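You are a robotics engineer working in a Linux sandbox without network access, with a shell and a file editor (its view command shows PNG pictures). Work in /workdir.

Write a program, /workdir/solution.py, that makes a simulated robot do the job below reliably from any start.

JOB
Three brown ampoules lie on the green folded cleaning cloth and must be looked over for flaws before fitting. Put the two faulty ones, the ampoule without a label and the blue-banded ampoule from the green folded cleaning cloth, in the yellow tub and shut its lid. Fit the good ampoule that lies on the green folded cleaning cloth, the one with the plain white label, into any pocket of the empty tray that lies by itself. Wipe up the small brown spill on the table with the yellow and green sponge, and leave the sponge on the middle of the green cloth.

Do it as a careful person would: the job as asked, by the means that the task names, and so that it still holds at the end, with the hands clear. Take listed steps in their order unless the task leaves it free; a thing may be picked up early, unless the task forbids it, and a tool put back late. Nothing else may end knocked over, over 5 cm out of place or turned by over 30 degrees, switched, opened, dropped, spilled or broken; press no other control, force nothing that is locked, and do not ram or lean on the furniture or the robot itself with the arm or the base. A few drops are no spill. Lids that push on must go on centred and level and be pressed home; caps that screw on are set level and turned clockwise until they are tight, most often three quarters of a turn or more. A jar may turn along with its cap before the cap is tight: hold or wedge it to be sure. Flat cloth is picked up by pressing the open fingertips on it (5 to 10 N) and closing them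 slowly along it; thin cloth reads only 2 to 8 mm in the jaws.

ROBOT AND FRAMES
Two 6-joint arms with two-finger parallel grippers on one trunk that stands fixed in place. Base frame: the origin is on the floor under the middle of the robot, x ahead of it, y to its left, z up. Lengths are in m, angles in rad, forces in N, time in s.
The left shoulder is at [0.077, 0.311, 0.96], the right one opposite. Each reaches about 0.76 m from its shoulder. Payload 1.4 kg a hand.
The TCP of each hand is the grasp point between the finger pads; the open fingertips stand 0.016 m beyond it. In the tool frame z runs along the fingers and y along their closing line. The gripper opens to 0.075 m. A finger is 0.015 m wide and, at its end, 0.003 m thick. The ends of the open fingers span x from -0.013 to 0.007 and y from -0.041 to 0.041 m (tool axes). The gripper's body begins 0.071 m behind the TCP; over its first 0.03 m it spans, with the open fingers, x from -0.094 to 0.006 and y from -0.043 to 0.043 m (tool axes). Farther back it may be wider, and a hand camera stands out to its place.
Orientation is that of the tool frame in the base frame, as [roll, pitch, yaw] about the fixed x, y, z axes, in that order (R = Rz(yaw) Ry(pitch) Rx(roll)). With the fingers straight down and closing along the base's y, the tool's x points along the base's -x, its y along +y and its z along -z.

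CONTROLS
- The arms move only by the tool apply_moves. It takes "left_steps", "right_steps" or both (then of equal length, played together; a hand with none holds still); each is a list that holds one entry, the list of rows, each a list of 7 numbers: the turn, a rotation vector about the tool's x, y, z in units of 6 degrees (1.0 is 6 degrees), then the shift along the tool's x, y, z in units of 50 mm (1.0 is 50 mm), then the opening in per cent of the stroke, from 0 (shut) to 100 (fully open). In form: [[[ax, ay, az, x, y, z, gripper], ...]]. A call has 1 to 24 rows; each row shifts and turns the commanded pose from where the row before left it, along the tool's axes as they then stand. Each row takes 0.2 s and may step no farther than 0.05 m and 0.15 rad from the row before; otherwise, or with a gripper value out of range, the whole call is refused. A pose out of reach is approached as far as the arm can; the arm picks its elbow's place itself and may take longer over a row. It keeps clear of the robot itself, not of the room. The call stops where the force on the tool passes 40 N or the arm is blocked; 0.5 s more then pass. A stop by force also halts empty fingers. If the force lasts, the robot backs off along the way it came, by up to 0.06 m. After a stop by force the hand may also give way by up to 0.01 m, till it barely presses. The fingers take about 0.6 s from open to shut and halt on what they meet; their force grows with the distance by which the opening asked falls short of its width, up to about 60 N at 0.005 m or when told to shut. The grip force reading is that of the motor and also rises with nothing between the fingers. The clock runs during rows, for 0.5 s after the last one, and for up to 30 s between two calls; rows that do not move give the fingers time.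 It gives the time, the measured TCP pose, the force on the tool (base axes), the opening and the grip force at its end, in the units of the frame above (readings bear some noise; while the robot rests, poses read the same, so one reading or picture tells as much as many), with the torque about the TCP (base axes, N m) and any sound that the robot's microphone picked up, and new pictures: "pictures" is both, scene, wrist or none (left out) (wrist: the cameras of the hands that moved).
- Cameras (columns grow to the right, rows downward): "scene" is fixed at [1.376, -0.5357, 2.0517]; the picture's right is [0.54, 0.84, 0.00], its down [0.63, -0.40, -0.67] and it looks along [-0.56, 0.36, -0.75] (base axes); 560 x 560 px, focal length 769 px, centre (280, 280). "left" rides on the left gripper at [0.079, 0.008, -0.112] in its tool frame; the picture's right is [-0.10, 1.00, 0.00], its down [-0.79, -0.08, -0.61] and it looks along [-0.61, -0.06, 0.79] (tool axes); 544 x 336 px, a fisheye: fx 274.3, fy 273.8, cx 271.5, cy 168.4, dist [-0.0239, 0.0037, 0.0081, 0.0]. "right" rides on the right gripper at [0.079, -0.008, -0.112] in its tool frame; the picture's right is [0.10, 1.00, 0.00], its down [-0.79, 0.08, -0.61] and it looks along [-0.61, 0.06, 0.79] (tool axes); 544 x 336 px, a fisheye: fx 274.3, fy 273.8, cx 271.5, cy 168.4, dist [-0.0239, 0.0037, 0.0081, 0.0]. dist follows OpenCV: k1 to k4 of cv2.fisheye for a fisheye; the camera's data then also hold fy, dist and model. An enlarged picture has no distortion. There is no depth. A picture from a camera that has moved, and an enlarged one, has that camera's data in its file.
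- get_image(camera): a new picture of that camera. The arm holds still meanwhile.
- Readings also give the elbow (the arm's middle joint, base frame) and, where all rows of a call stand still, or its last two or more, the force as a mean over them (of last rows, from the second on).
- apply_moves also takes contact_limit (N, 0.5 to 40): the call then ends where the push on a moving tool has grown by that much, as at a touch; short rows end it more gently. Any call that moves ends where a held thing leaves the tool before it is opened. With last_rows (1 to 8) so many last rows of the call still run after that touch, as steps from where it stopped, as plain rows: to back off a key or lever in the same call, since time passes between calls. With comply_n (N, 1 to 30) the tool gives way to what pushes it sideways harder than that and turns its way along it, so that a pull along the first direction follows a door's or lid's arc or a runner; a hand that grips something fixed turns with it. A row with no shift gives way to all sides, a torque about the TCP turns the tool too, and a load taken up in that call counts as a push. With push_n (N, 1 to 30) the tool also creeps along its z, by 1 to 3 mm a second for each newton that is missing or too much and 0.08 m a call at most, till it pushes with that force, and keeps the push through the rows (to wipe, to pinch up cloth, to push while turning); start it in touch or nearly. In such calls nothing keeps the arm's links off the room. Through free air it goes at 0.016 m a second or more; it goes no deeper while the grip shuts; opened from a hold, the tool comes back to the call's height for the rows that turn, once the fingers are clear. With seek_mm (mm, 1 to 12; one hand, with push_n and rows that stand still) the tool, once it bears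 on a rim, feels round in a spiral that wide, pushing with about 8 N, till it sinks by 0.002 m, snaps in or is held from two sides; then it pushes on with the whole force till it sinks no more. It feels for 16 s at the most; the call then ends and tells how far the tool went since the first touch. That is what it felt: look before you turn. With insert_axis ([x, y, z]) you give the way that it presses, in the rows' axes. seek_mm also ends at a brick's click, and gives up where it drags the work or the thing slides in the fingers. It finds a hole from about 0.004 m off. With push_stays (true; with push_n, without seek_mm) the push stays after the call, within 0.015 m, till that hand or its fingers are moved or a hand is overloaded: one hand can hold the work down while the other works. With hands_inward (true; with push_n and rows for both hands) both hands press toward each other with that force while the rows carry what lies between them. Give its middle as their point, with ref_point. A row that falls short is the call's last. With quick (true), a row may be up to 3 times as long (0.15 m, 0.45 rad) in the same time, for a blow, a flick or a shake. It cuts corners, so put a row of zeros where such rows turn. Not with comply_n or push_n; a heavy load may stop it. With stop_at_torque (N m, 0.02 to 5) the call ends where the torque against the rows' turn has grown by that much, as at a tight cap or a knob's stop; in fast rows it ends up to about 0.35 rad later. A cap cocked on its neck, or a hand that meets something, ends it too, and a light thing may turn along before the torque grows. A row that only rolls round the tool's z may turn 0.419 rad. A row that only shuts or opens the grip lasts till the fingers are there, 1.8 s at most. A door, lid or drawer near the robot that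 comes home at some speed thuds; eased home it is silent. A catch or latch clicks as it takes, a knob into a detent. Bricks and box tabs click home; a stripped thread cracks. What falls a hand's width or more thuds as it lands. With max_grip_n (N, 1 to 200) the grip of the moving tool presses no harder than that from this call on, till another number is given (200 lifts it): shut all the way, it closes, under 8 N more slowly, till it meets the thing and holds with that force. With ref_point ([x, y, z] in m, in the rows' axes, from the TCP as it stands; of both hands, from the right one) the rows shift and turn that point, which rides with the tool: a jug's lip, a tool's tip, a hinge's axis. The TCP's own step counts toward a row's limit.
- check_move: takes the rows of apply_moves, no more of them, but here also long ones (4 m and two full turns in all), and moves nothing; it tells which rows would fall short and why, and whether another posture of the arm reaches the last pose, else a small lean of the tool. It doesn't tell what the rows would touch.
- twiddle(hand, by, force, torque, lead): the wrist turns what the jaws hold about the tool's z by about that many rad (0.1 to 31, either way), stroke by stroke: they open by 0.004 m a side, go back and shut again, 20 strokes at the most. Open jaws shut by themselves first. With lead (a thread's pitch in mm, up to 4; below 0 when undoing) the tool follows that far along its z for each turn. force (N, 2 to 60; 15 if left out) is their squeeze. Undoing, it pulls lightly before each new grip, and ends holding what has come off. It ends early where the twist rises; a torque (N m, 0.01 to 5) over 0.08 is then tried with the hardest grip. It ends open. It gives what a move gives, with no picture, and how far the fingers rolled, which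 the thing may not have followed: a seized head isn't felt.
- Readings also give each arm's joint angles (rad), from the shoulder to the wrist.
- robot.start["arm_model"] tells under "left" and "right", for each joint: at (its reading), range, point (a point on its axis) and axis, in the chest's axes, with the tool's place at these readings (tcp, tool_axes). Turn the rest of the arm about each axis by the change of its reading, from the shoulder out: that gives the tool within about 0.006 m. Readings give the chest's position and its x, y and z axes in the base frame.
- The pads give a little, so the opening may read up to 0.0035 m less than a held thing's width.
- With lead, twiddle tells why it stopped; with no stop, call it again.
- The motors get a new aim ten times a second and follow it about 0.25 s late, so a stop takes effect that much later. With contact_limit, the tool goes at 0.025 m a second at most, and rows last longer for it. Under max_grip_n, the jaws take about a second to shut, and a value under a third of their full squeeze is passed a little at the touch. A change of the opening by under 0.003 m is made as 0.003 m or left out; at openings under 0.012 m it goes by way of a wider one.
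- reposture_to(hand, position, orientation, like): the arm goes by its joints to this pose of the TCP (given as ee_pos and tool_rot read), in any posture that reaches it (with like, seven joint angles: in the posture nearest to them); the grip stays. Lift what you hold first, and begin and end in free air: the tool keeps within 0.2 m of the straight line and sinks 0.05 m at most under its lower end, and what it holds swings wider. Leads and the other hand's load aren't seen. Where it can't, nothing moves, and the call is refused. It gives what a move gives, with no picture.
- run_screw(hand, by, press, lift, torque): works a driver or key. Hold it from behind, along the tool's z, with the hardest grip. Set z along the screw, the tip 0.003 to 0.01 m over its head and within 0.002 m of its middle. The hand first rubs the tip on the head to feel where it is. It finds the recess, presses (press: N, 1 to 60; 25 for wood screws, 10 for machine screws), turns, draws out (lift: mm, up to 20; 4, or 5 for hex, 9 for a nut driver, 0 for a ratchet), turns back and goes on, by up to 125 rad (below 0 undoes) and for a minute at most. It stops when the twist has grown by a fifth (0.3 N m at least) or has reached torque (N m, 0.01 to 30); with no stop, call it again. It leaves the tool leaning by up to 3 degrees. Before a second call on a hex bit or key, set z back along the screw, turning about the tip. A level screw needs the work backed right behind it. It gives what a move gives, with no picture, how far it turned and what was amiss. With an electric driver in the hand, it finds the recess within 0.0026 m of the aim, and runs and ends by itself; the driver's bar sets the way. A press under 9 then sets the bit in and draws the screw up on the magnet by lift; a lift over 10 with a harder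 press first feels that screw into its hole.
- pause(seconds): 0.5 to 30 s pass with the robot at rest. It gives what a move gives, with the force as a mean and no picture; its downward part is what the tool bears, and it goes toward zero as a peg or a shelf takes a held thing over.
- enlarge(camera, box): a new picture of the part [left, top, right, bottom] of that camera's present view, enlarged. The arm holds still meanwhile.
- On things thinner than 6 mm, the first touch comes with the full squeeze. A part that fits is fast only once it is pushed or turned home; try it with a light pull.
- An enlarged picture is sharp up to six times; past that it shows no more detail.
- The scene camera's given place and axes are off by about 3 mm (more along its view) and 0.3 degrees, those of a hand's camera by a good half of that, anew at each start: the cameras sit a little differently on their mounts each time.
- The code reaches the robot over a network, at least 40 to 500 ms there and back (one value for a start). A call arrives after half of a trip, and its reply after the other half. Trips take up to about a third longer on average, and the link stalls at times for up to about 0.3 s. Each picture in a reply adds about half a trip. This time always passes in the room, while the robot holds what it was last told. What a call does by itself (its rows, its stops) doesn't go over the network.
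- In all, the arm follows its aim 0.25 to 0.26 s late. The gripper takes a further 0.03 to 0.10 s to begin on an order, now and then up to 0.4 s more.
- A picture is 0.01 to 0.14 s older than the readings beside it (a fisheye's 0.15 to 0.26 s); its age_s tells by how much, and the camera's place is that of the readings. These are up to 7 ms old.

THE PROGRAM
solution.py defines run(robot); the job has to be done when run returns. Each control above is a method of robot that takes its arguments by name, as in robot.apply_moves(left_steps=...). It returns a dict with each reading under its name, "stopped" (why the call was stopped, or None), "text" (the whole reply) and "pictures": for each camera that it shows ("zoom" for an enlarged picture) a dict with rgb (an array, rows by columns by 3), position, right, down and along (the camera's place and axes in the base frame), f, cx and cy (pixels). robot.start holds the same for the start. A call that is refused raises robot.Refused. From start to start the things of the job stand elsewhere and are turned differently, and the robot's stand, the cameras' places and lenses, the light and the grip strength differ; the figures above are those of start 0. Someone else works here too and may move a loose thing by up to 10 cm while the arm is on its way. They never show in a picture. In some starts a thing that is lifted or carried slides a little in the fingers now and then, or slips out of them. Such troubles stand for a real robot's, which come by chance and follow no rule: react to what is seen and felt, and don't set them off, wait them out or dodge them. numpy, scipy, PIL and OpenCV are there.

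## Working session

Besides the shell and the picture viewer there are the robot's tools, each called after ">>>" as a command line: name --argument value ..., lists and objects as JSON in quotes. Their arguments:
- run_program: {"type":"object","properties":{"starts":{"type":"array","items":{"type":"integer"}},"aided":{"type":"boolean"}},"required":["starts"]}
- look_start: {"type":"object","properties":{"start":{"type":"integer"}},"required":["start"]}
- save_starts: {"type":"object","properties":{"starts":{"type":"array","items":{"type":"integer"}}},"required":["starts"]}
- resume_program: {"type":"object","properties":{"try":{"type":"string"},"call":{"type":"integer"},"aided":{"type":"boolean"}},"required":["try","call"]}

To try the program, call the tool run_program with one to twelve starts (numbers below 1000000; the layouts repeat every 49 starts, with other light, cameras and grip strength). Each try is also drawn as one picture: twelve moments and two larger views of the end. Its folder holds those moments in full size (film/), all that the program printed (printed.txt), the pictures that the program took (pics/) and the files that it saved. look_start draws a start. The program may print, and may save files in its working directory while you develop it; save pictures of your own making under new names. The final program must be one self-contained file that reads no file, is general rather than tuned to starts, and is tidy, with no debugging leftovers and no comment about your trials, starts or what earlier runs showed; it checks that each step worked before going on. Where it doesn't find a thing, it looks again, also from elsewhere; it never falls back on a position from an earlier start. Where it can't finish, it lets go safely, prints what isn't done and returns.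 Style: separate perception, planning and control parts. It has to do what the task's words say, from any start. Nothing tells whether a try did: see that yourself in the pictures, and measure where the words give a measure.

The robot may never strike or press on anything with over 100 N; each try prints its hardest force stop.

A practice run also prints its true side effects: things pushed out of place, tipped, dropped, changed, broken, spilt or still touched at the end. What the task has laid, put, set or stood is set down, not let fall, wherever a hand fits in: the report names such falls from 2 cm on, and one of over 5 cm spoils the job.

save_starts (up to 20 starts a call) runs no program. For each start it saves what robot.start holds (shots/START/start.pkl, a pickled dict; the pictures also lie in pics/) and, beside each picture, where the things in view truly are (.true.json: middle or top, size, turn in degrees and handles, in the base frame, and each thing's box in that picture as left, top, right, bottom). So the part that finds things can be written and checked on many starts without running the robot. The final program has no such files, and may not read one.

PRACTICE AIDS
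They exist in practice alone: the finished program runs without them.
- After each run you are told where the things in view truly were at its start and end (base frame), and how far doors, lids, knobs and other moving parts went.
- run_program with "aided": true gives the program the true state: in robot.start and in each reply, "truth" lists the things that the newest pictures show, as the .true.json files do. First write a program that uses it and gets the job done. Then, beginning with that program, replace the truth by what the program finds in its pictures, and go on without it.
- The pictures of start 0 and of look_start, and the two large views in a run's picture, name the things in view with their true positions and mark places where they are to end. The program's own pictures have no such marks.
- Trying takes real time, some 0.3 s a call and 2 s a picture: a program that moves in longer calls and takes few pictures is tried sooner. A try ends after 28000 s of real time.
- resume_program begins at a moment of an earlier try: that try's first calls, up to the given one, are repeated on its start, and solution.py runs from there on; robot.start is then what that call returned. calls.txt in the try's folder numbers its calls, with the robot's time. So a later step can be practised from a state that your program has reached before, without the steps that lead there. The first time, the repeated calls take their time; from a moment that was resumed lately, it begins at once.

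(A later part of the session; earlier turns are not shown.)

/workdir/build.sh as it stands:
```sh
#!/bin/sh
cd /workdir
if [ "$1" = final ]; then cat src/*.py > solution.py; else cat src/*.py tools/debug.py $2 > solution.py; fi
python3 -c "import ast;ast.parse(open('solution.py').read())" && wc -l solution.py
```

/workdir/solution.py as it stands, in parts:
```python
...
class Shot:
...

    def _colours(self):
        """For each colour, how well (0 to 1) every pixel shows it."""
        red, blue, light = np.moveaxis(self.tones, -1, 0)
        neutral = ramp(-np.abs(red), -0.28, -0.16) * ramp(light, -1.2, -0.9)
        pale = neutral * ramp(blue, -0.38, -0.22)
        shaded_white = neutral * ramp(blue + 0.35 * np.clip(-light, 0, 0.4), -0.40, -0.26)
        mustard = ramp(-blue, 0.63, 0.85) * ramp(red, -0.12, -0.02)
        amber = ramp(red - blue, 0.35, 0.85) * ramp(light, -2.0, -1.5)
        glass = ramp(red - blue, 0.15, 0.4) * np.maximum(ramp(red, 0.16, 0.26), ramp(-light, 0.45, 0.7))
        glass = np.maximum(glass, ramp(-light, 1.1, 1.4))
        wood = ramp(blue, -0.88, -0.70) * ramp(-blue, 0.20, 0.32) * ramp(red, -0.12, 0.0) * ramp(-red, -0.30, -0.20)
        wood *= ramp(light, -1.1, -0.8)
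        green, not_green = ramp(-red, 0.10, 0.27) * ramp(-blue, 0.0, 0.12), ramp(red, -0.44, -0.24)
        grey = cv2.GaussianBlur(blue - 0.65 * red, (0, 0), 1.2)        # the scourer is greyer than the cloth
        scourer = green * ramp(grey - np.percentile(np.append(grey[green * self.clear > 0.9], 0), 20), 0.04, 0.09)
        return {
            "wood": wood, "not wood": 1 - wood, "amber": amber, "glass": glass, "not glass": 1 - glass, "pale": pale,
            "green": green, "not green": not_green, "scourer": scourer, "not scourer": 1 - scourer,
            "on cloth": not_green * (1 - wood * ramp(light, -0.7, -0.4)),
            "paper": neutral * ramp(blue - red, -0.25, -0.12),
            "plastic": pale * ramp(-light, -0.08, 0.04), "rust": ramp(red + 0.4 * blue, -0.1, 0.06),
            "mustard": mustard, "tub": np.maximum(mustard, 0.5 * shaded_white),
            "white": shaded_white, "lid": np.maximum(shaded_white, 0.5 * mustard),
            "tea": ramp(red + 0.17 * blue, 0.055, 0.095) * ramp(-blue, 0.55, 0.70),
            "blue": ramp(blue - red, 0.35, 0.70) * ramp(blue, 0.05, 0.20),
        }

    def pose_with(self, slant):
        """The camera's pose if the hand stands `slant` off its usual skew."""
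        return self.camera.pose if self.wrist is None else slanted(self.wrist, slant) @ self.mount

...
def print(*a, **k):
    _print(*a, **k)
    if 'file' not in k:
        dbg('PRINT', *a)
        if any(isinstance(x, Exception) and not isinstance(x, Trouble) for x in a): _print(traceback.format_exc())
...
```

```bash
cd /workdir && for r in 044_start245006 044_start245019; do echo $r; tools/tr.sh $r 15 100 150 | grep -v "go [LR]" | grep -v "sight #.*{\(cloth\|tray\|sponge\|spill\)[^,]*,[^,]*,[^,]*} *$" | sed -n '1,34p'; done; grep -n "def plan_tub_release" -A42 src/e_planning.py
```

```text
044_start245006
[ 16] sight #6 -> {tub[618, -68, 720] y127 lid121, tray[392, -30, 720] y1} 
[ 17] learn  left[-22. -26. 40. -43. 37. -10.]
[ 17] learn  right[ 8. -23. 33. -28. -23. 10.]
[ 17] sight #3 -> {tub[610, -79, 720] y129 lid121} 
[ 17] > inspect R tub
[ 20] sight #8 -> {tub[617, -74, 720] y126 lid121} 
[ 20] PRINT done: find the things
[ 20] > discard bare
[ 20] > find_ampoule bare
[ 24] sight #9 -> {cloth[439, 165, 720] y0, tray[393, -35, 720] y1} 
[ 25] amp #10 bare -> True {ampoule[446, 169, 745] y1, ampoule[446, 114, 745] y1, ampoule[447, 219, 745] y0}
[ 25] > pick L bare
[ 26] grip L 0.032  0.0326 tip[426, 168, 821] t7
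[ 29] amp #11 bare -> True {ampoule[446, 169, 745] y1, ampoule[446, 114, 745] y1, ampoule[446, 220, 745] y1}
[ 38] lower L tip[437, 220, 754] t6 0.033 -> True tip[439, 219, 743] t7 F[-4.5, 0.7, 3.9]
[ 39] grip L 0 15  0.0099 tip[439, 221, 743] t6
[ 44] tub_is_below L -> False 
[ 44] > inspect L tub
[ 47] sight #13 -> {tub[618, -75, 720] y129 lid119} 
[ 47] PRINT trouble: the tub is out of reach
[ 47] > recover 
[ 48] > discard bare
[ 48] > lay_aside L
[ 52] > lay L Plan(17.3)
[ 58] lower L tip[342, -142, 733] t16 0.033 -> True tip[341, -141, 732] t16 F[2.3, -4.2, 5.2]
[ 60] grip L 0.032  0.0316 tip[338, -132, 732] t16
[ 61] > find_ampoule bare
[ 66] sight #16 -> {spill[385, -206, 720] y0, sponge[510, -288, 720] y60} 
[ 67] amp #17 bare -> True {ampoule[446, 169, 745] y1, ampoule[446, 114, 745] y1, ampoule[340, -132, 725] y17}
[ 67] > pick R bare
[ 68] grip R 0.032  0.0323 tip[322, -153, 812] t6
[ 71] sight #18 -> {spill[389, -204, 720] y0, tray[388, -31, 720] y0, sponge[510, -287, 720] y59} 
[ 72] amp #19 bare -> True {ampoule[446, 169, 745] y1, ampoule[446, 114, 745] y1, ampoule[341, -129, 725] y16}
[ 81] lower R tip[333, -131, 733] t6 0.033 -> True tip[333, -130, 721] t6 F[1.2, 0.7, 7.7]
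044_start245019
[ 17] learn  left[-15. 27. -42. 18. 52. -50.]
[ 17] learn  right[ 20. -86. 152. -128. -45. 78.]
[ 17] sight #3 -> {tub[679, -96, 720] y119 lid122} 
[ 17] > inspect R tub
[ 20] sight #8 -> {tub[682, -88, 720] y117 lid121} 
[ 20] PRINT done: find the things
[ 20] > discard bare
[ 20] > find_ampoule bare
[ 24] sight #9 -> {cloth[494, 214, 720] y0, tray[448, 15, 720] y1} 
[ 25] amp #10 bare -> True {ampoule[499, 220, 745] y1, ampoule[499, 270, 745] y1, ampoule[499, 165, 745] y0}
[ 25] > pick L bare
[ 26] grip L 0.032  0.0319 tip[473, 206, 815] t7
[ 29] amp #11 bare -> True {ampoule[499, 220, 745] y1, ampoule[500, 273, 745] y1, ampoule[499, 165, 745] y0}
[ 40] lower L tip[491, 273, 754] t6 0.033 -> True tip[490, 273, 738] t6 F[2.0, -0.3, 6.9]
[ 41] grip L 0 15  0.0099 tip[490, 277, 738] t6
[ 46] tub_is_below L -> False 
[ 46] > inspect L tub
[ 49] sight #13 -> {tub[682, -90, 720] y120 lid120} 
[ 49] PRINT trouble: the tub is out of reach
[ 49] > recover 
[ 50] > discard bare
[ 50] > lay_aside L
[ 54] > lay L Plan(16.2)
[ 61] lower L tip[402, -94, 731] t6 0.033 -> True tip[404, -95, 721] t6 F[6.3, -7.9, 2.6]
[ 63] grip L 0.032  0.0315 tip[402, -95, 722] t6
[ 64] > find_ampoule bare
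[ 68] sight #16 -> {spill[434, -158, 720] y0, tray[432, 13, 720] y1, sponge[560, -271, 720] y40} 
[ 69] amp #17 bare -> True {ampoule[499, 220, 745] y1, ampoule[499, 165, 745] y0, ampoule[405, -92, 725] y28}
[ 69] > pick R bare
[ 70] grip R 0.032  0.0327 tip[390, -99, 814] t7
[ 73] sight #18 -> {spill[433, -158, 720] y0, sponge[559, -270, 720] y40} 
[ 74] amp #19 bare -> True {ampoule[499, 220, 745] y1, ampoule[499, 165, 745] y0, ampoule[404, -93, 725] y30}
[ 82] lower R tip[396, -98, 733] t6 0.033 -> True tip[397, -97, 720] t6 F[4.6, 4.1, 4.7]
[ 84] grip R 0 15  0.0099 tip[398, -100, 720] t6
293:def plan_tub_release(planner, held):
294-    """Poses above the tub and as deep inside it as the hand fits with its ampoule."""
295-    tub, hull = planner.things["tub"], hull_of(TUB_JAWS, "ampoule", held)
296-    turns, tilts, leans, depths = lattice(np.radians(span(-75, 75, 15)), np.radians(span(0, 80, 10)),
297-                                          np.radians([-20, 0, 20]), span(-0.015, 0.069, 0.012)).T
298-    rotations = tool_rotation(bearing(planner.hand, tub.position) + turns - tub.yaw, tilts, leans)
299-    points = (hull[:, :3] - TIP_IN_TOOL) @ np.swapaxes(rotations, 1, 2)
300-    inside = (points[..., 2] - depths[:, None] < 0.008) & (hull[:, 4] > 0)
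301-    inside[:, -len(skin_of("ampoule")):] = True
302-    room = np.subtract(TUB_HALF, TUB_WALL)
303-    low = -room - np.where(inside[..., None], points[..., :2], np.inf).min(axis=1)
304-    high = room - np.where(inside[..., None], points[..., :2], -np.inf).max(axis=1)
305-    spare, middle = (high - low) / 2, (high + low) / 2
306-    toward = unit((SHOULDER_AXIS[planner.hand] - tub.position) @ tub.pose[:3, :2])
307-    places = np.concatenate([middle, middle + np.maximum(spare - 0.012, 0) * np.clip(2 * toward, -1, 1)])
308-    lowest = points[:, hull[:, 4] > 0, 2].min(axis=1)
309-    fall = TUB_HEIGHT - depths + lowest - TUB_WALL
310-    costs = np.abs(leans) + 0.3 * np.abs(turns) + np.maximum(fall - 0.02, 0) / 0.025
311-    costs[(spare.min(axis=1) < 0.008) | (fall < 0.01)] = np.inf
312-    rotations, depths, lowest = (np.concatenate([values] * 2) for values in (rotations, depths, lowest))
313-    poses = tub.pose @ tool_pose(np.column_stack([places, TUB_HEIGHT - depths]), rotations)
314-    rise = np.maximum(depths - lowest + 0.022, 0)
315-    return planner.best_of(raised(poses, rise, rise / 2, 0 * rise), np.append(costs, costs + 0.3), hull, 0.014)
316-
317-
318-def plan_lid_push(planner, goal):
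319-    """Shut fingertips that come in behind the lid and lead it round its hinge to the angle `goal`."""
320-    tub, hull = planner.things["tub"], hull_of(0.0)
321-    yaws, tilts, leans = np.radians(lattice(span(-100, 100, 12.5), span(0, 80, 10), span(-60, 60, 20))).T
322-    rotations = tool_rotation(bearing(planner.hand, tub.position) + yaws, tilts, leans)
323-    index, out, aside = lattice(np.arange(len(yaws)), [0.054, 0.068], [-0.034, -0.017, 0, 0.017, 0.034]).T
324-    index, fingers = index.astype(int), hull[hull[:, 4] > 0, :3] - TIP_IN_TOOL
325-
326-    def pushing(angle, chosen, gap=0.0):
327-        """Poses that just touch the lid at an angle, and how far the touch is from being square."""
328-        lid = tub.pose @ lid_frame(angle)
329-        x, y, z = np.moveaxis(fingers @ np.swapaxes(rotations[index[chosen]], 1, 2) @ lid[:3, :3], -1, 0)
330-        along, across = x + out[chosen, None], np.abs(y + aside[chosen, None])
331-        on_lid = (along < TAB_LENGTH) & (across < LID_HALF_WIDTH + 0.004)
332-        on_lid &= (along < LID_LENGTH + 0.004) | (across < TAB_HALF_WIDTH + 0.008)
333-        lead = np.where(on_lid, -z, 0)
334-        tips = np.column_stack([out[chosen], aside[chosen], LID_THICKNESS + lead.max(axis=1) + gap])
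335-        return tool_pose(carry(lid, tips), rotations[index[chosen]]), (lead / (np.hypot(x, y) + 0.012)).max(axis=1)
```

```bash
cd /workdir && ./build.sh final && cp -r src /tmp/src_044 && python3 - <<'E'
import ast,re,collections
s=open('solution.py').read(); t=ast.parse(s)
words=collections.Counter(re.findall(r'[A-Za-z_]\w*',s))
names=set()
for n in ast.walk(t):
    if isinstance(n,(ast.FunctionDef,ast.ClassDef)): names.add(n.name)
    if isinstance(n,ast.Name) and isinstance(n.ctx,ast.Store): names.add(n.id)
    if isinstance(n,ast.alias): names.add((n.asname or n.name).split('.')[-1])
    if isinstance(n,ast.Attribute) and isinstance(n.ctx,ast.Store): names.add(n.attr)
print('used once:',[n for n in names if words[n]<2 and not n.startswith('__')])
for f in ast.walk(t):
    if isinstance(f,ast.FunctionDef):
        st={n.id for n in ast.walk(f) if isinstance(n,ast.Name) and isinstance(n.ctx,ast.Store)}|{a.arg for a in f.args.args}
        ld={n.id for n in ast.walk(f) if isinstance(n,ast.Name) and isinstance(n.ctx,ast.Load)}
        u=[x for x in st-ld if x not in('_','self')]
        if u: print('unused in',f.name,u)
cols=re.findall(r'"([a-z ]+)":',s[s.index('def _colours'):s.index('def pose_with')])
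print('colours used once:',[c for c in cols if s.count(f'"{c}"')<2])
E
awk 'length>120' solution.py; grep -n -i "open(\|pickle\|truth\|debug\|TODO\|trial \|earlier run\|start [0-9]\|sleep" solution.py; grep -n "print(" solution.py; head -12 solution.py; grep -n "^# [A-Z]" solution.py
```

```text
2026 solution.py
used once: []
unused in any_purpose ['planner', 'held']
colours used once: ['not scourer']
1998:                print("  trouble:", trouble)
2020:            print(f"NOT DONE: {words} ({trouble})" if trouble else f"done: {words}")
"""Ampoule inspection job for a two-armed robot."""
from dataclasses import dataclass, replace
from functools import cache

import cv2
import numpy as np
from scipy import ndimage
from scipy.spatial.transform import Rotation


# =============================================================================
# Geometry and kinematics
12:# Geometry and kinematics
174:# Shapes of the gripper and of the things (own axes, z = 0 where a thing rests)
271:# Perception: cameras and colours
400:# Perception: finding things in a picture and fitting their outlines
722:# Perception: what is known of the things
881:# Planning: reach, clearance and routes
1062:# Planning: the poses for each action
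1282:# Control: moving the arms and taking pictures
1447:# The job: getting about, finding, picking and laying
1745:# The job: its steps
```

>>> run_program --starts '[294024,294026,294027,294032,294033,294034,294035,294042,294047,294044,294031,294038]'

```text
start 294024: the program ran to its end; ended at 356 s after 262 calls; force stops 0; side effects: none; picture: runs/045_start294024/film.png
truly, at the start (base frame, m): unlabelled ampoule middle [0.496, 0.17, 0.745], turned -90.0 degrees; yellow reject tub top [0.655, -0.117, 0.723], turned -128.0 degrees; blue-banded ampoule middle [0.496, 0.12, 0.745], turned -90.0 degrees; reject tub lid middle [0.71, -0.16, 0.856], turned to 120.2 degrees (shut 0.0, open 125.0); ampoule middle [0.496, 0.065, 0.745], turned -90.0 degrees; empty ampoule tray top [0.44, -0.08, 0.721], turned -90.0 degrees; sponge middle [0.618, -0.322, 0.736]; folded cleaning cloth middle [0.49, 0.12, 0.73], turned -90.0 degrees; empty ampoule tray middle [0.44, -0.08, 0.723], turned -90.0 degrees; long carton flap middle [0.646, 0.578, 0.874], turned to 128.0 degrees (shut 0.0, open 170.0); short carton flap middle [0.514, 0.741, 0.824], turned to 3.9 degrees (shut 0.0, open 170.0)
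truly, at the end (base frame, m): yellow reject tub top [0.655, -0.116, 0.723], turned -128.0 degrees; reject tub lid middle [0.653, -0.114, 0.817], turned to -0.0 degrees (shut 0.0, open 125.0); ampoule middle [0.44, -0.088, 0.726], turned 91.0 degrees; empty ampoule tray top [0.441, -0.082, 0.721], turned -90.0 degrees; sponge middle [0.507, 0.127, 0.756]; folded cleaning cloth middle [0.49, 0.118, 0.73], turned -91.0 degrees; long carton flap middle [0.646, 0.578, 0.874], turned to 128.0 degrees (shut 0.0, open 170.0)
truly, parts that move: reject tub lid turns from 0 (shut) to 125 (open) degrees: 120.2 at the start, -0 to 120.2 on the way, -0 at the end; long carton flap turns from 0 (shut) to 170 (open) degrees: 128 at the start, 128 to 128 on the way, 128 at the end; short carton flap turns from 0 (shut) to 170 (open) degrees: 3.9 at the start, 3.9 to 3.9 on the way, 3.9 at the end; carton side panel turns from 86 (shut) to 0 (open) degrees: 86 at the start, 1.2 to 86 on the way, 1.2 at the end; carton front panel turns from 86 (shut) to 0 (open) degrees: 86 at the start, 1.2 to 86 on the way, 1.2 at the end; carton end flap turns from 0 (shut) to 92 (open) degrees: 90 at the start, 90 to 90 on the way, 90 at the end; carton end flap turns from 0 (shut) to 92 (open) degrees: 90 at the start, 90 to 90 on the way, 90 at the end; carton end flap turns from 0 (shut) to 92 (open) degrees: 90 at the start, 0 to 90 on the way, 90 at the end
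done: find the things
done: put the ampoule without a label in the tub
done: put the blue-banded ampoule in the tub
done: shut the tub's lid
done: fit the good ampoule into the tray
done: wipe up the spill
done: leave the sponge on the middle of the cloth
done: clear the hands

start 294026: the program ran to its end; ended at 367 s after 230 calls; force stops 0; side effects: none; picture: runs/045_start294026/film.png
truly, at the start (base frame, m): unlabelled ampoule middle [0.396, 0.27, 0.745], turned -90.0 degrees; yellow reject tub top [0.583, -0.076, 0.723], turned -104.0 degrees; blue-banded ampoule middle [0.396, 0.22, 0.745], turned -90.0 degrees; reject tub lid middle [0.651, -0.094, 0.856], turned to 120.2 degrees (shut 0.0, open 125.0); ampoule middle [0.396, 0.165, 0.745], turned -90.0 degrees; empty ampoule tray top [0.34, 0.02, 0.721], turned -90.0 degrees; sponge middle [0.597, -0.219, 0.736]; folded cleaning cloth middle [0.39, 0.22, 0.73], turned -90.0 degrees; empty ampoule tray middle [0.34, 0.02, 0.723], turned -90.0 degrees; long carton flap middle [0.546, 0.678, 0.874], turned to 128.0 degrees (shut 0.0, open 170.0); yellow reject tub middle [0.582, -0.076, 0.767], turned -104.0 degrees; short carton flap middle [0.414, 0.841, 0.824], turned to 3.9 degrees (shut 0.0, open 170.0)
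truly, at the end (base frame, m): reject tub lid middle [0.579, -0.075, 0.817], turned to -0.0 degrees (shut 0.0, open 125.0); ampoule middle [0.338, 0.028, 0.726], turned -90.0 degrees; empty ampoule tray top [0.339, 0.022, 0.721], turned -90.0 degrees; sponge middle [0.395, 0.224, 0.756]; folded cleaning cloth middle [0.392, 0.219, 0.73], turned -90.0 degrees; long carton flap middle [0.546, 0.678, 0.874], turned to 128.0 degrees (shut 0.0, open 170.0); carton side panel middle [0.555, -0.382, 0.73], turned to 1.2 degrees (shut 86.0, open 0.0); carton front panel middle [0.587, -0.39, 0.738], turned to 1.2 degrees (shut 86.0, open 0.0)
truly, parts that move: reject tub lid turns from 0 (shut) to 125 (open) degrees: 120.2 at the start, -0 to 120.2 on the way, -0 at the end; long carton flap turns from 0 (shut) to 170 (open) degrees: 128 at the start, 128 to 128 on the way, 128 at the end; short carton flap turns from 0 (shut) to 170 (open) degrees: 3.9 at the start, 3.9 to 3.9 on the way, 3.9 at the end; carton side panel turns from 86 (shut) to 0 (open) degrees: 1.2 at the start, 1.2 to 86 on the way, 1.2 at the end; carton end flap turns from 0 (shut) to 92 (open) degrees: 90 at the start, 0 to 90 on the way, 90 at the end; carton front panel turns from 86 (shut) to 0 (open) degrees: 1.2 at the start, 1.2 to 86 on the way, 1.2 at the end; carton side panel turns from 86 (shut) to 0 (open) degrees: 1.2 at the start, 1.2 to 1.2 on the way, 1.2 at the end; carton side panel turns from 86 (shut) to 0 (open) degrees: 1.2 at the start, 1.2 to 1.2 on the way, 1.2 at the end
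done: find the things
done: put the ampoule without a label in the tub
done: put the blue-banded ampoule in the tub
done: shut the tub's lid
done: fit the good ampoule into the tray
done: wipe up the spill
done: leave the sponge on the middle of the cloth
done: clear the hands

start 294027: the program ran to its end; ended at 358 s after 220 calls; force stops 0; side effects: none; picture: runs/045_start294027/film.png
truly, at the start (base frame, m): unlabelled ampoule middle [0.396, 0.27, 0.745], turned -90.0 degrees; blue-banded ampoule middle [0.396, 0.22, 0.745], turned -90.0 degrees; reject tub lid middle [0.372, -0.019, 0.856], turned to 120.2 degrees (shut 0.0, open 125.0); ampoule middle [0.396, 0.165, 0.745], turned -90.0 degrees; empty ampoule tray top [0.34, 0.02, 0.721], turned -90.0 degrees; sponge middle [0.474, -0.221, 0.736]; folded cleaning cloth middle [0.39, 0.22, 0.73], turned -90.0 degrees; empty ampoule tray middle [0.34, 0.02, 0.723], turned -90.0 degrees; yellow reject tub middle [0.443, -0.024, 0.767], turned 86.0 degrees
truly, at the end (base frame, m): yellow reject tub top [0.443, -0.024, 0.723], turned 86.0 degrees; reject tub lid middle [0.446, -0.024, 0.817], turned to -0.0 degrees (shut 0.0, open 125.0); ampoule middle [0.338, 0.028, 0.726], turned -90.0 degrees; empty ampoule tray top [0.339, 0.022, 0.721], turned -90.0 degrees; sponge middle [0.391, 0.219, 0.756]; folded cleaning cloth middle [0.393, 0.219, 0.73], turned -90.0 degrees; long carton flap middle [0.546, 0.678, 0.874], turned to 128.0 degrees (shut 0.0, open 170.0); carton side panel middle [0.555, -0.382, 0.73], turned to 1.2 degrees (shut 86.0, open 0.0); carton end flap middle [0.567, -0.471, 0.721], turned to 90.0 degrees (shut 0.0, open 92.0); carton front panel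 middle [0.587, -0.39, 0.738], turned to 1.2 degrees (shut 86.0, open 0.0)
truly, parts that move: reject tub lid turns from 0 (shut) to 125 (open) degrees: 120.2 at the start, -0 to 120.2 on the way, -0 at the end; long carton flap turns from 0 (shut) to 170 (open) degrees: 128 at the start, 128 to 128 on the way, 128 at the end; short carton flap turns from 0 (shut) to 170 (open) degrees: 3.9 at the start, 3.9 to 3.9 on the way, 3.9 at the end; carton side panel turns from 86 (shut) to 0 (open) degrees: 1.2 at the start, 1.2 to 86 on the way, 1.2 at the end; carton end flap turns from 0 (shut) to 92 (open) degrees: 90 at the start, 0 to 90 on the way, 90 at the end; carton front panel turns from 86 (shut) to 0 (open) degrees: 1.2 at the start, 1.2 to 86 on the way, 1.2 at the end; carton side panel turns from 86 (shut) to 0 (open) degrees: 1.2 at the start, 1.2 to 1.2 on the way, 1.2 at the end; carton end flap turns from 0 (shut) to 92 (open) degrees: 0 at the start, 0 to 0 on the way, 0 at the end
done: find the things
done: put the ampoule without a label in the tub
done: put the blue-banded ampoule in the tub
done: shut the tub's lid
done: fit the good ampoule into the tray
done: wipe up the spill
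done: leave the sponge on the middle of the cloth
done: clear the hands

start 294032: the program ran to its end; ended at 395 s after 216 calls; force stops 0; side effects: none; picture: runs/045_start294032/film.png
truly, at the start (base frame, m): unlabelled ampoule middle [0.396, 0.27, 0.745], turned -90.0 degrees; blue-banded ampoule middle [0.396, 0.22, 0.745], turned -90.0 degrees; reject tub lid middle [0.598, -0.033, 0.856], turned to 120.2 degrees (shut 0.0, open 125.0); ampoule middle [0.396, 0.165, 0.745], turned -90.0 degrees; empty ampoule tray top [0.34, 0.02, 0.721], turned -90.0 degrees; sponge middle [0.416, -0.303, 0.736]; folded cleaning cloth middle [0.39, 0.22, 0.73], turned -90.0 degrees; empty ampoule tray middle [0.34, 0.02, 0.723], turned -90.0 degrees; yellow reject tub middle [0.528, -0.043, 0.767], turned -82.0 degrees
truly, at the end (base frame, m): yellow reject tub top [0.528, -0.043, 0.723], turned -81.0 degrees; reject tub lid middle [0.525, -0.044, 0.817], turned to -0.0 degrees (shut 0.0, open 125.0); ampoule middle [0.338, 0.014, 0.726], turned 90.0 degrees; empty ampoule tray top [0.339, 0.02, 0.721], turned -90.0 degrees; sponge middle [0.391, 0.221, 0.756]; folded cleaning cloth middle [0.391, 0.215, 0.73], turned -90.0 degrees; long carton flap middle [0.546, 0.678, 0.874], turned to 128.0 degrees (shut 0.0, open 170.0); carton side panel middle [0.555, -0.382, 0.73], turned to 1.2 degrees (shut 86.0, open 0.0); carton front panel middle [0.587, -0.39, 0.738], turned to 1.2 degrees (shut 86.0, open 0.0); short carton flap middle [0.414, 0.841, 0.824], turned to 3.9 degrees (shut 0.0, open 170.0)
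truly, parts that move: reject tub lid turns from 0 (shut) to 125 (open) degrees: 120.2 at the start, -0 to 120.2 on the way, -0 at the end; long carton flap turns from 0 (shut) to 170 (open) degrees: 128 at the start, 128 to 128 on the way, 128 at the end; short carton flap turns from 0 (shut) to 170 (open) degrees: 3.9 at the start, 3.9 to 3.9 on the way, 3.9 at the end; carton side panel turns from 86 (shut) to 0 (open) degrees: 1.2 at the start, 1.2 to 86 on the way, 1.2 at the end; carton end flap turns from 0 (shut) to 92 (open) degrees: 90 at the start, 0 to 90 on the way, 90 at the end; carton front panel turns from 86 (shut) to 0 (open) degrees: 1.2 at the start, 1.2 to 86 on the way, 1.2 at the end; carton side panel turns from 86 (shut) to 0 (open) degrees: 86 at the start, 86 to 86 on the way, 86 at the end; carton end flap turns from 0 (shut) to 92 (open) degrees: 90 at the start, 90 to 90 on the way, 90 at the end
done: find the things
done: put the ampoule without a label in the tub
done: put the blue-banded ampoule in the tub
done: shut the tub's lid
done: fit the good ampoule into the tray
done: wipe up the spill
done: leave the sponge on the middle of the cloth
done: clear the hands

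start 294033: the program ran to its end; ended at 410 s after 257 calls; force stops 0; side effects: none; picture: runs/045_start294033/film.png
truly, at the start (base frame, m): unlabelled ampoule middle [0.396, 0.17, 0.745], turned -90.0 degrees; yellow reject tub top [0.548, -0.158, 0.723], turned -37.0 degrees; blue-banded ampoule middle [0.396, 0.12, 0.745], turned -90.0 degrees; reject tub lid middle [0.59, -0.102, 0.856], turned to 120.2 degrees (shut 0.0, open 125.0); ampoule middle [0.396, 0.065, 0.745], turned -90.0 degrees; empty ampoule tray top [0.34, -0.08, 0.721], turned -90.0 degrees; sponge middle [0.462, -0.391, 0.736]; folded cleaning cloth middle [0.39, 0.12, 0.73], turned -90.0 degrees; long carton flap middle [0.546, 0.578, 0.874], turned to 128.0 degrees (shut 0.0, open 170.0); empty ampoule tray middle [0.34, -0.08, 0.723], turned -90.0 degrees; yellow reject tub middle [0.548, -0.159, 0.767], turned -37.0 degrees; short carton flap middle [0.414, 0.741, 0.824], turned to 3.9 degrees (shut 0.0, open 170.0); ampoule middle [0.508, 0.728, 0.784], turned 27.0 degrees; ampoule middle [0.537, 0.697, 0.774], turned -47.0 degrees; carton end flap middle [0.605, -0.418, 0.729], turned to 0.0 degrees (shut 0.0, open 92.0); carton side panel middle [0.555, -0.482, 0.73], turned to 1.2 degrees (shut 86.0, open 0.0)
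truly, at the end (base frame, m): yellow reject tub top [0.548, -0.159, 0.723], turned -37.0 degrees; reject tub lid middle [0.546, -0.161, 0.817], turned to -0.0 degrees (shut 0.0, open 125.0); ampoule middle [0.341, -0.088, 0.726], turned 90.0 degrees; empty ampoule tray top [0.34, -0.082, 0.721], turned -90.0 degrees; sponge middle [0.389, 0.118, 0.756]; folded cleaning cloth middle [0.393, 0.118, 0.73], turned -91.0 degrees; carton side panel middle [0.555, -0.482, 0.73], turned to 1.2 degrees (shut 86.0, open 0.0); carton front panel middle [0.587, -0.49, 0.738], turned to 1.2 degrees (shut 86.0, open 0.0); carton end flap middle [0.567, -0.571, 0.721], turned to 90.0 degrees (shut 0.0, open 92.0); carton end flap middle [0.605, -0.418, 0.729], turned to 0.0 degrees (shut 0.0, open 92.0)
truly, parts that move: reject tub lid turns from 0 (shut) to 125 (open) degrees: 120.2 at the start, -0 to 120.2 on the way, -0 at the end; long carton flap turns from 0 (shut) to 170 (open) degrees: 128 at the start, 128 to 128 on the way, 128 at the end; short carton flap turns from 0 (shut) to 170 (open) degrees: 3.9 at the start, 3.9 to 3.9 on the way, 3.9 at the end; carton end flap turns from 0 (shut) to 92 (open) degrees: 0 at the start, 0 to 90 on the way, 0 at the end; carton side panel turns from 86 (shut) to 0 (open) degrees: 1.2 at the start, 1.2 to 86 on the way, 1.2 at the end; carton front panel turns from 86 (shut) to 0 (open) degrees: 1.2 at the start, 1.2 to 86 on the way, 1.2 at the end; carton end flap turns from 0 (shut) to 92 (open) degrees: 90 at the start, 90 to 90 on the way, 90 at the end; carton end flap turns from 0 (shut) to 92 (open) degrees: 90 at the start, 90 to 90 on the way, 90 at the end
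done: find the things
done: put the ampoule without a label in the tub
done: put the blue-banded ampoule in the tub
done: shut the tub's lid
done: fit the good ampoule into the tray
done: wipe up the spill
done: leave the sponge on the middle of the cloth
done: clear the hands

start 294034: the program ran to its end; ended at 355 s after 223 calls; force stops 0; side effects: none; picture: runs/045_start294034/film.png
truly, at the start (base frame, m): unlabelled ampoule middle [0.396, 0.17, 0.745], turned -90.0 degrees; yellow reject tub top [0.529, -0.071, 0.723], turned 68.0 degrees; blue-banded ampoule middle [0.396, 0.12, 0.745], turned -90.0 degrees; reject tub lid middle [0.464, -0.044, 0.856], turned to 120.2 degrees (shut 0.0, open 125.0); ampoule middle [0.396, 0.065, 0.745], turned -90.0 degrees; empty ampoule tray top [0.34, -0.08, 0.721], turned -90.0 degrees; sponge middle [0.462, -0.236, 0.736]; folded cleaning cloth middle [0.39, 0.12, 0.73], turned -90.0 degrees; empty ampoule tray middle [0.34, -0.08, 0.723], turned -90.0 degrees; yellow reject tub middle [0.53, -0.071, 0.767], turned 68.0 degrees
truly, at the end (base frame, m): yellow reject tub top [0.53, -0.071, 0.723], turned 67.0 degrees; reject tub lid middle [0.533, -0.072, 0.817], turned to -0.0 degrees (shut 0.0, open 125.0); ampoule middle [0.339, -0.085, 0.726], turned 90.0 degrees; empty ampoule tray top [0.34, -0.079, 0.721], turned -90.0 degrees; sponge middle [0.394, 0.131, 0.756]; folded cleaning cloth middle [0.391, 0.123, 0.73], turned -90.0 degrees; carton side panel middle [0.555, -0.482, 0.73], turned to 1.2 degrees (shut 86.0, open 0.0); carton front panel middle [0.587, -0.49, 0.738], turned to 1.2 degrees (shut 86.0, open 0.0); carton end flap middle [0.567, -0.571, 0.721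], turned to 90.0 degrees (shut 0.0, open 92.0); carton end flap middle [0.605, -0.418, 0.729], turned to 0.0 degrees (shut 0.0, open 92.0)
truly, parts that move: reject tub lid turns from 0 (shut) to 125 (open) degrees: 120.2 at the start, -0 to 120.2 on the way, -0 at the end; long carton flap turns from 0 (shut) to 170 (open) degrees: 128 at the start, 128 to 128 on the way, 128 at the end; short carton flap turns from 0 (shut) to 170 (open) degrees: 3.9 at the start, 3.9 to 3.9 on the way, 3.9 at the end; carton side panel turns from 86 (shut) to 0 (open) degrees: 1.2 at the start, 1.2 to 86 on the way, 1.2 at the end; carton front panel turns from 86 (shut) to 0 (open) degrees: 1.2 at the start, 1.2 to 86 on the way, 1.2 at the end; carton end flap turns from 0 (shut) to 92 (open) degrees: 90 at the start, 90 to 90 on the way, 90 at the end; carton end flap turns from 0 (shut) to 92 (open) degrees: 0 at the start, 0 to 0 on the way, 0 at the end; carton end flap turns from 0 (shut) to 92 (open) degrees: 0 at the start, 0 to 90 on the way, 90 at the end
done: find the things
done: put the ampoule without a label in the tub
done: put the blue-banded ampoule in the tub
done: shut the tub's lid
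done: fit the good ampoule into the tray
done: wipe up the spill
done: leave the sponge on the middle of the cloth
done: clear the hands

start 294035: the program ran to its end; ended at 334 s after 234 calls; force stops 0; side effects: none; picture: runs/045_start294035/film.png
truly, at the start (base frame, m): unlabelled ampoule middle [0.446, 0.22, 0.745], turned -90.0 degrees; blue-banded ampoule middle [0.446, 0.17, 0.745], turned -90.0 degrees; reject tub lid middle [0.474, -0.06, 0.856], turned to 120.2 degrees (shut 0.0, open 125.0); ampoule middle [0.446, 0.115, 0.745], turned -90.0 degrees; empty ampoule tray top [0.39, -0.03, 0.721], turned -90.0 degrees; sponge middle [0.509, -0.297, 0.736]; folded cleaning cloth middle [0.44, 0.17, 0.73], turned -90.0 degrees; empty ampoule tray middle [0.39, -0.03, 0.723], turned -90.0 degrees; yellow reject tub middle [0.542, -0.039, 0.767], turned 107.0 degrees
truly, at the end (base frame, m): yellow reject tub top [0.542, -0.039, 0.723], turned 107.0 degrees; reject tub lid middle [0.545, -0.038, 0.817], turned to -0.0 degrees (shut 0.0, open 125.0); ampoule middle [0.39, -0.036, 0.726], turned 90.0 degrees; empty ampoule tray top [0.39, -0.029, 0.721], turned -90.0 degrees; sponge middle [0.446, 0.179, 0.756]; folded cleaning cloth middle [0.441, 0.167, 0.73], turned -90.0 degrees; long carton flap middle [0.596, 0.628, 0.874], turned to 128.0 degrees (shut 0.0, open 170.0); carton side panel middle [0.605, -0.432, 0.73], turned to 1.2 degrees (shut 86.0, open 0.0)
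truly, parts that move: reject tub lid turns from 0 (shut) to 125 (open) degrees: 120.2 at the start, -0 to 120.2 on the way, -0 at the end; long carton flap turns from 0 (shut) to 170 (open) degrees: 128 at the start, 128 to 128 on the way, 128 at the end; short carton flap turns from 0 (shut) to 170 (open) degrees: 3.9 at the start, 3.9 to 3.9 on the way, 3.9 at the end; carton side panel turns from 86 (shut) to 0 (open) degrees: 1.2 at the start, 1.2 to 86 on the way, 1.2 at the end; carton side panel turns from 86 (shut) to 0 (open) degrees: 1.2 at the start, 1.2 to 1.2 on the way, 1.2 at the end; carton end flap turns from 0 (shut) to 92 (open) degrees: 0 at the start, 0 to 0 on the way, 0 at the end; carton front panel turns from 86 (shut) to 0 (open) degrees: 1.2 at the start, 1.2 to 86 on the way, 1.2 at the end; carton side panel turns from 86 (shut) to 0 (open) degrees: 1.2 at the start, 1.2 to 1.2 on the way, 1.2 at the end
done: find the things
done: put the ampoule without a label in the tub
done: put the blue-banded ampoule in the tub
done: shut the tub's lid
done: fit the good ampoule into the tray
done: wipe up the spill
done: leave the sponge on the middle of the cloth
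done: clear the hands

start 294042: the program ran to its end; ended at 389 s after 270 calls; force stops 0; side effects: none; picture: runs/045_start294042/film.png
truly, at the start (base frame, m): unlabelled ampoule middle [0.496, 0.17, 0.745], turned -90.0 degrees; yellow reject tub top [0.664, -0.129, 0.723], turned 31.0 degrees; blue-banded ampoule middle [0.496, 0.12, 0.745], turned -90.0 degrees; reject tub lid middle [0.628, -0.069, 0.856], turned to 120.2 degrees (shut 0.0, open 125.0); ampoule middle [0.496, 0.065, 0.745], turned -90.0 degrees; empty ampoule tray top [0.44, -0.08, 0.721], turned -90.0 degrees; sponge middle [0.601, -0.282, 0.736]; folded cleaning cloth middle [0.49, 0.12, 0.73], turned -90.0 degrees; empty ampoule tray middle [0.44, -0.08, 0.723], turned -90.0 degrees; long carton flap middle [0.646, 0.578, 0.874], turned to 128.0 degrees (shut 0.0, open 170.0); short carton flap middle [0.514, 0.741, 0.824], turned to 3.9 degrees (shut 0.0, open 170.0); yellow reject tub middle [0.664, -0.13, 0.767], turned 31.0 degrees
truly, at the end (base frame, m): yellow reject tub top [0.669, -0.127, 0.723], turned 29.0 degrees; reject tub lid middle [0.671, -0.13, 0.817], turned to -0.0 degrees (shut 0.0, open 125.0); ampoule middle [0.441, -0.089, 0.726], turned 90.0 degrees; empty ampoule tray top [0.441, -0.083, 0.721], turned -90.0 degrees; sponge middle [0.494, 0.125, 0.756]; folded cleaning cloth middle [0.492, 0.119, 0.73], turned -90.0 degrees; long carton flap middle [0.646, 0.578, 0.874], turned to 128.0 degrees (shut 0.0, open 170.0)
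truly, parts that move: reject tub lid turns from 0 (shut) to 125 (open) degrees: 120.2 at the start, -0 to 121.7 on the way, -0 at the end; long carton flap turns from 0 (shut) to 170 (open) degrees: 128 at the start, 128 to 128 on the way, 128 at the end; short carton flap turns from 0 (shut) to 170 (open) degrees: 3.9 at the start, 3.9 to 3.9 on the way, 3.9 at the end; carton side panel turns from 86 (shut) to 0 (open) degrees: 1.2 at the start, 1.2 to 86 on the way, 1.2 at the end; carton end flap turns from 0 (shut) to 92 (open) degrees: 0 at the start, 0 to 90 on the way, 90 at the end; carton front panel turns from 86 (shut) to 0 (open) degrees: 86 at the start, 86 to 86 on the way, 86 at the end; carton end flap turns from 0 (shut) to 92 (open) degrees: 90 at the start, 90 to 90 on the way, 90 at the end; carton end flap turns from 0 (shut) to 92 (open) degrees: 90 at the start, 90 to 90 on the way, 90 at the end
done: find the things
done: put the ampoule without a label in the tub
done: put the blue-banded ampoule in the tub
done: shut the tub's lid
done: fit the good ampoule into the tray
done: wipe up the spill
done: leave the sponge on the middle of the cloth
done: clear the hands

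start 294047: the program ran to its end; ended at 427 s after 226 calls; force stops 0; side effects: none; picture: runs/045_start294047/film.png
truly, at the start (base frame, m): unlabelled ampoule middle [0.396, 0.27, 0.745], turned -90.0 degrees; blue-banded ampoule middle [0.396, 0.22, 0.745], turned -90.0 degrees; reject tub lid middle [0.622, -0.001, 0.856], turned to 120.2 degrees (shut 0.0, open 125.0); ampoule middle [0.396, 0.165, 0.745], turned -90.0 degrees; empty ampoule tray top [0.34, 0.02, 0.721], turned -90.0 degrees; sponge middle [0.55, -0.202, 0.736]; folded cleaning cloth middle [0.39, 0.22, 0.73], turned -90.0 degrees; empty ampoule tray middle [0.34, 0.02, 0.723], turned -90.0 degrees; yellow reject tub middle [0.551, -0.006, 0.767], turned -86.0 degrees
truly, at the end (base frame, m): yellow reject tub top [0.548, -0.006, 0.723], turned -84.0 degrees; reject tub lid middle [0.545, -0.007, 0.817], turned to -0.0 degrees (shut 0.0, open 125.0); ampoule middle [0.339, 0.028, 0.726], turned -90.0 degrees; empty ampoule tray top [0.34, 0.021, 0.721], turned -90.0 degrees; sponge middle [0.396, 0.227, 0.756]; folded cleaning cloth middle [0.392, 0.221, 0.73], turned -90.0 degrees; long carton flap middle [0.546, 0.678, 0.874], turned to 128.0 degrees (shut 0.0, open 170.0); carton side panel middle [0.555, -0.382, 0.73], turned to 1.2 degrees (shut 86.0, open 0.0); carton front panel middle [0.587, -0.39, 0.738], turned to 1.2 degrees (shut 86.0, open 0.0)
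truly, parts that move: reject tub lid turns from 0 (shut) to 125 (open) degrees: 120.2 at the start, -0 to 120.2 on the way, -0 at the end; long carton flap turns from 0 (shut) to 170 (open) degrees: 128 at the start, 128 to 128 on the way, 128 at the end; short carton flap turns from 0 (shut) to 170 (open) degrees: 3.9 at the start, 3.9 to 3.9 on the way, 3.9 at the end; carton side panel turns from 86 (shut) to 0 (open) degrees: 1.2 at the start, 1.2 to 86 on the way, 1.2 at the end; carton end flap turns from 0 (shut) to 92 (open) degrees: 90 at the start, 0 to 90 on the way, 90 at the end; carton front panel turns from 86 (shut) to 0 (open) degrees: 1.2 at the start, 1.2 to 86 on the way, 1.2 at the end; carton end flap turns from 0 (shut) to 92 (open) degrees: 90 at the start, 90 to 90 on the way, 90 at the end; carton end flap turns from 0 (shut) to 92 (open) degrees: 90 at the start, 90 to 90 on the way, 90 at the end
done: find the things
done: put the ampoule without a label in the tub
done: put the blue-banded ampoule in the tub
done: shut the tub's lid
done: fit the good ampoule into the tray
done: wipe up the spill
done: leave the sponge on the middle of the cloth
done: clear the hands

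start 294044: the program ran to its end; ended at 397 s after 262 calls; force stops 0; side effects: none; picture: runs/045_start294044/film.png
truly, at the start (base frame, m): unlabelled ampoule middle [0.496, 0.22, 0.745], turned -90.0 degrees; blue-banded ampoule middle [0.496, 0.17, 0.745], turned -90.0 degrees; reject tub lid middle [0.586, 0.034, 0.856], turned to 120.2 degrees (shut 0.0, open 125.0); ampoule middle [0.496, 0.115, 0.745], turned -90.0 degrees; empty ampoule tray top [0.44, -0.03, 0.721], turned -90.0 degrees; sponge middle [0.688, -0.294, 0.736]; folded cleaning cloth middle [0.49, 0.17, 0.73], turned -90.0 degrees; empty ampoule tray middle [0.44, -0.03, 0.723], turned -90.0 degrees; yellow reject tub middle [0.583, -0.037, 0.767], turned -3.0 degrees; long carton flap middle [0.646, 0.628, 0.874], turned to 128.0 degrees (shut 0.0, open 170.0)
truly, at the end (base frame, m): yellow reject tub top [0.583, -0.036, 0.723], turned -3.0 degrees; reject tub lid middle [0.583, -0.039, 0.817], turned to -0.0 degrees (shut 0.0, open 125.0); ampoule middle [0.442, -0.037, 0.726], turned 89.0 degrees; empty ampoule tray top [0.44, -0.031, 0.721], turned -90.0 degrees; sponge middle [0.5, 0.172, 0.756]; folded cleaning cloth middle [0.491, 0.167, 0.73], turned -91.0 degrees; long carton flap middle [0.646, 0.628, 0.874], turned to 128.0 degrees (shut 0.0, open 170.0)
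truly, parts that move: reject tub lid turns from 0 (shut) to 125 (open) degrees: 120.2 at the start, -0 to 120.2 on the way, -0 at the end; long carton flap turns from 0 (shut) to 170 (open) degrees: 128 at the start, 128 to 128 on the way, 128 at the end; carton side panel turns from 86 (shut) to 0 (open) degrees: 86 at the start, 86 to 86 on the way, 86 at the end; carton front panel turns from 86 (shut) to 0 (open) degrees: 86 at the start, 1.2 to 86 on the way, 1.2 at the end; carton end flap turns from 0 (shut) to 92 (open) degrees: 90 at the start, 90 to 90 on the way, 90 at the end; carton end flap turns from 0 (shut) to 92 (open) degrees: 90 at the start, 90 to 90 on the way, 90 at the end; carton end flap turns from 0 (shut) to 92 (open) degrees: 0 at the start, 0 to 0 on the way, 0 at the end; carton side panel turns from 86 (shut) to 0 (open) degrees: 86 at the start, 86 to 86 on the way, 86 at the end
done: find the things
done: put the ampoule without a label in the tub
done: put the blue-banded ampoule in the tub
done: shut the tub's lid
done: fit the good ampoule into the tray
done: wipe up the spill
done: leave the sponge on the middle of the cloth
done: clear the hands

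start 294031: the program ran to its end; ended at 349 s after 229 calls; force stops 0; side effects: none; picture: runs/045_start294031/film.png
truly, at the start (base frame, m): unlabelled ampoule middle [0.496, 0.17, 0.745], turned -90.0 degrees; blue-banded ampoule middle [0.496, 0.12, 0.745], turned -90.0 degrees; reject tub lid middle [0.66, -0.108, 0.856], turned to 120.2 degrees (shut 0.0, open 125.0); ampoule middle [0.496, 0.065, 0.745], turned -90.0 degrees; empty ampoule tray top [0.44, -0.08, 0.721], turned -90.0 degrees; sponge middle [0.57, -0.252, 0.736]; folded cleaning cloth middle [0.49, 0.12, 0.73], turned -90.0 degrees; empty ampoule tray middle [0.44, -0.08, 0.723], turned -90.0 degrees; yellow reject tub middle [0.591, -0.092, 0.767], turned -103.0 degrees; long carton flap middle [0.646, 0.578, 0.874], turned to 128.0 degrees (shut 0.0, open 170.0); short carton flap middle [0.514, 0.741, 0.824], turned to 3.9 degrees (shut 0.0, open 170.0)
truly, at the end (base frame, m): reject tub lid middle [0.587, -0.09, 0.817], turned to -0.0 degrees (shut 0.0, open 125.0); ampoule middle [0.44, -0.086, 0.726], turned -89.0 degrees; empty ampoule tray top [0.44, -0.08, 0.721], turned -90.0 degrees; sponge middle [0.495, 0.118, 0.756]; folded cleaning cloth middle [0.491, 0.116, 0.73], turned -90.0 degrees
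truly, parts that move: reject tub lid turns from 0 (shut) to 125 (open) degrees: 120.2 at the start, -0 to 120.3 on the way, -0 at the end; long carton flap turns from 0 (shut) to 170 (open) degrees: 128 at the start, 128 to 128 on the way, 128 at the end; short carton flap turns from 0 (shut) to 170 (open) degrees: 3.9 at the start, 3.9 to 3.9 on the way, 3.9 at the end; carton side panel turns from 86 (shut) to 0 (open) degrees: 86 at the start, 1.2 to 86 on the way, 1.2 at the end; carton front panel turns from 86 (shut) to 0 (open) degrees: 86 at the start, 1.2 to 86 on the way, 1.2 at the end; carton end flap turns from 0 (shut) to 92 (open) degrees: 90 at the start, 90 to 90 on the way, 90 at the end; carton end flap turns from 0 (shut) to 92 (open) degrees: 90 at the start, 90 to 90 on the way, 90 at the end; carton end flap turns from 0 (shut) to 92 (open) degrees: 0 at the start, 0 to 0 on the way, 0 at the end
done: find the things
done: put the ampoule without a label in the tub
done: put the blue-banded ampoule in the tub
done: shut the tub's lid
done: fit the good ampoule into the tray
done: wipe up the spill
done: leave the sponge on the middle of the cloth
done: clear the hands

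start 294038: the program ran to its end; ended at 470 s after 281 calls; force stops 0; side effects: none; picture: runs/045_start294038/film.png
truly, at the start (base frame, m): unlabelled ampoule middle [0.446, 0.17, 0.745], turned -90.0 degrees; yellow reject tub top [0.566, -0.16, 0.723], turned 6.0 degrees; blue-banded ampoule middle [0.446, 0.12, 0.745], turned -90.0 degrees; reject tub lid middle [0.559, -0.09, 0.856], turned to 120.2 degrees (shut 0.0, open 125.0); ampoule middle [0.446, 0.065, 0.745], turned -90.0 degrees; empty ampoule tray top [0.39, -0.08, 0.721], turned -90.0 degrees; sponge middle [0.526, -0.368, 0.736]; folded cleaning cloth middle [0.44, 0.12, 0.73], turned -90.0 degrees; empty ampoule tray middle [0.39, -0.08, 0.723], turned -90.0 degrees; yellow reject tub middle [0.566, -0.161, 0.767], turned 6.0 degrees; long carton flap middle [0.596, 0.578, 0.874], turned to 128.0 degrees (shut 0.0, open 170.0); short carton flap middle [0.464, 0.741, 0.824], turned to 3.9 degrees (shut 0.0, open 170.0)
truly, at the end (base frame, m): reject tub lid middle [0.566, -0.164, 0.817], turned to -0.0 degrees (shut 0.0, open 125.0); ampoule middle [0.39, -0.09, 0.726], turned 91.0 degrees; empty ampoule tray top [0.39, -0.084, 0.721], turned -90.0 degrees; sponge middle [0.447, 0.125, 0.756]; folded cleaning cloth middle [0.442, 0.118, 0.73], turned -90.0 degrees; carton side panel middle [0.605, -0.482, 0.73], turned to 1.2 degrees (shut 86.0, open 0.0)
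truly, parts that move: reject tub lid turns from 0 (shut) to 125 (open) degrees: 120.2 at the start, -0 to 120.2 on the way, -0 at the end; long carton flap turns from 0 (shut) to 170 (open) degrees: 128 at the start, 128 to 140 on the way, 128 at the end; short carton flap turns from 0 (shut) to 170 (open) degrees: 3.9 at the start, 3.9 to 3.9 on the way, 3.9 at the end; carton side panel turns from 86 (shut) to 0 (open) degrees: 1.2 at the start, 1.2 to 86 on the way, 1.2 at the end; carton front panel turns from 86 (shut) to 0 (open) degrees: 86 at the start, 1.2 to 86 on the way, 1.2 at the end; carton end flap turns from 0 (shut) to 92 (open) degrees: 90 at the start, 90 to 90 on the way, 90 at the end; carton end flap turns from 0 (shut) to 92 (open) degrees: 90 at the start, 90 to 90 on the way, 90 at the end; carton end flap turns from 0 (shut) to 92 (open) degrees: 90 at the start, 0 to 90 on the way, 90 at the end
done: find the things
done: put the ampoule without a label in the tub
done: put the blue-banded ampoule in the tub
done: shut the tub's lid
  trouble: the ampoule does not lie flat in its pocket
done: fit the good ampoule into the tray
done: wipe up the spill
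done: leave the sponge on the middle of the cloth
done: clear the hands
```

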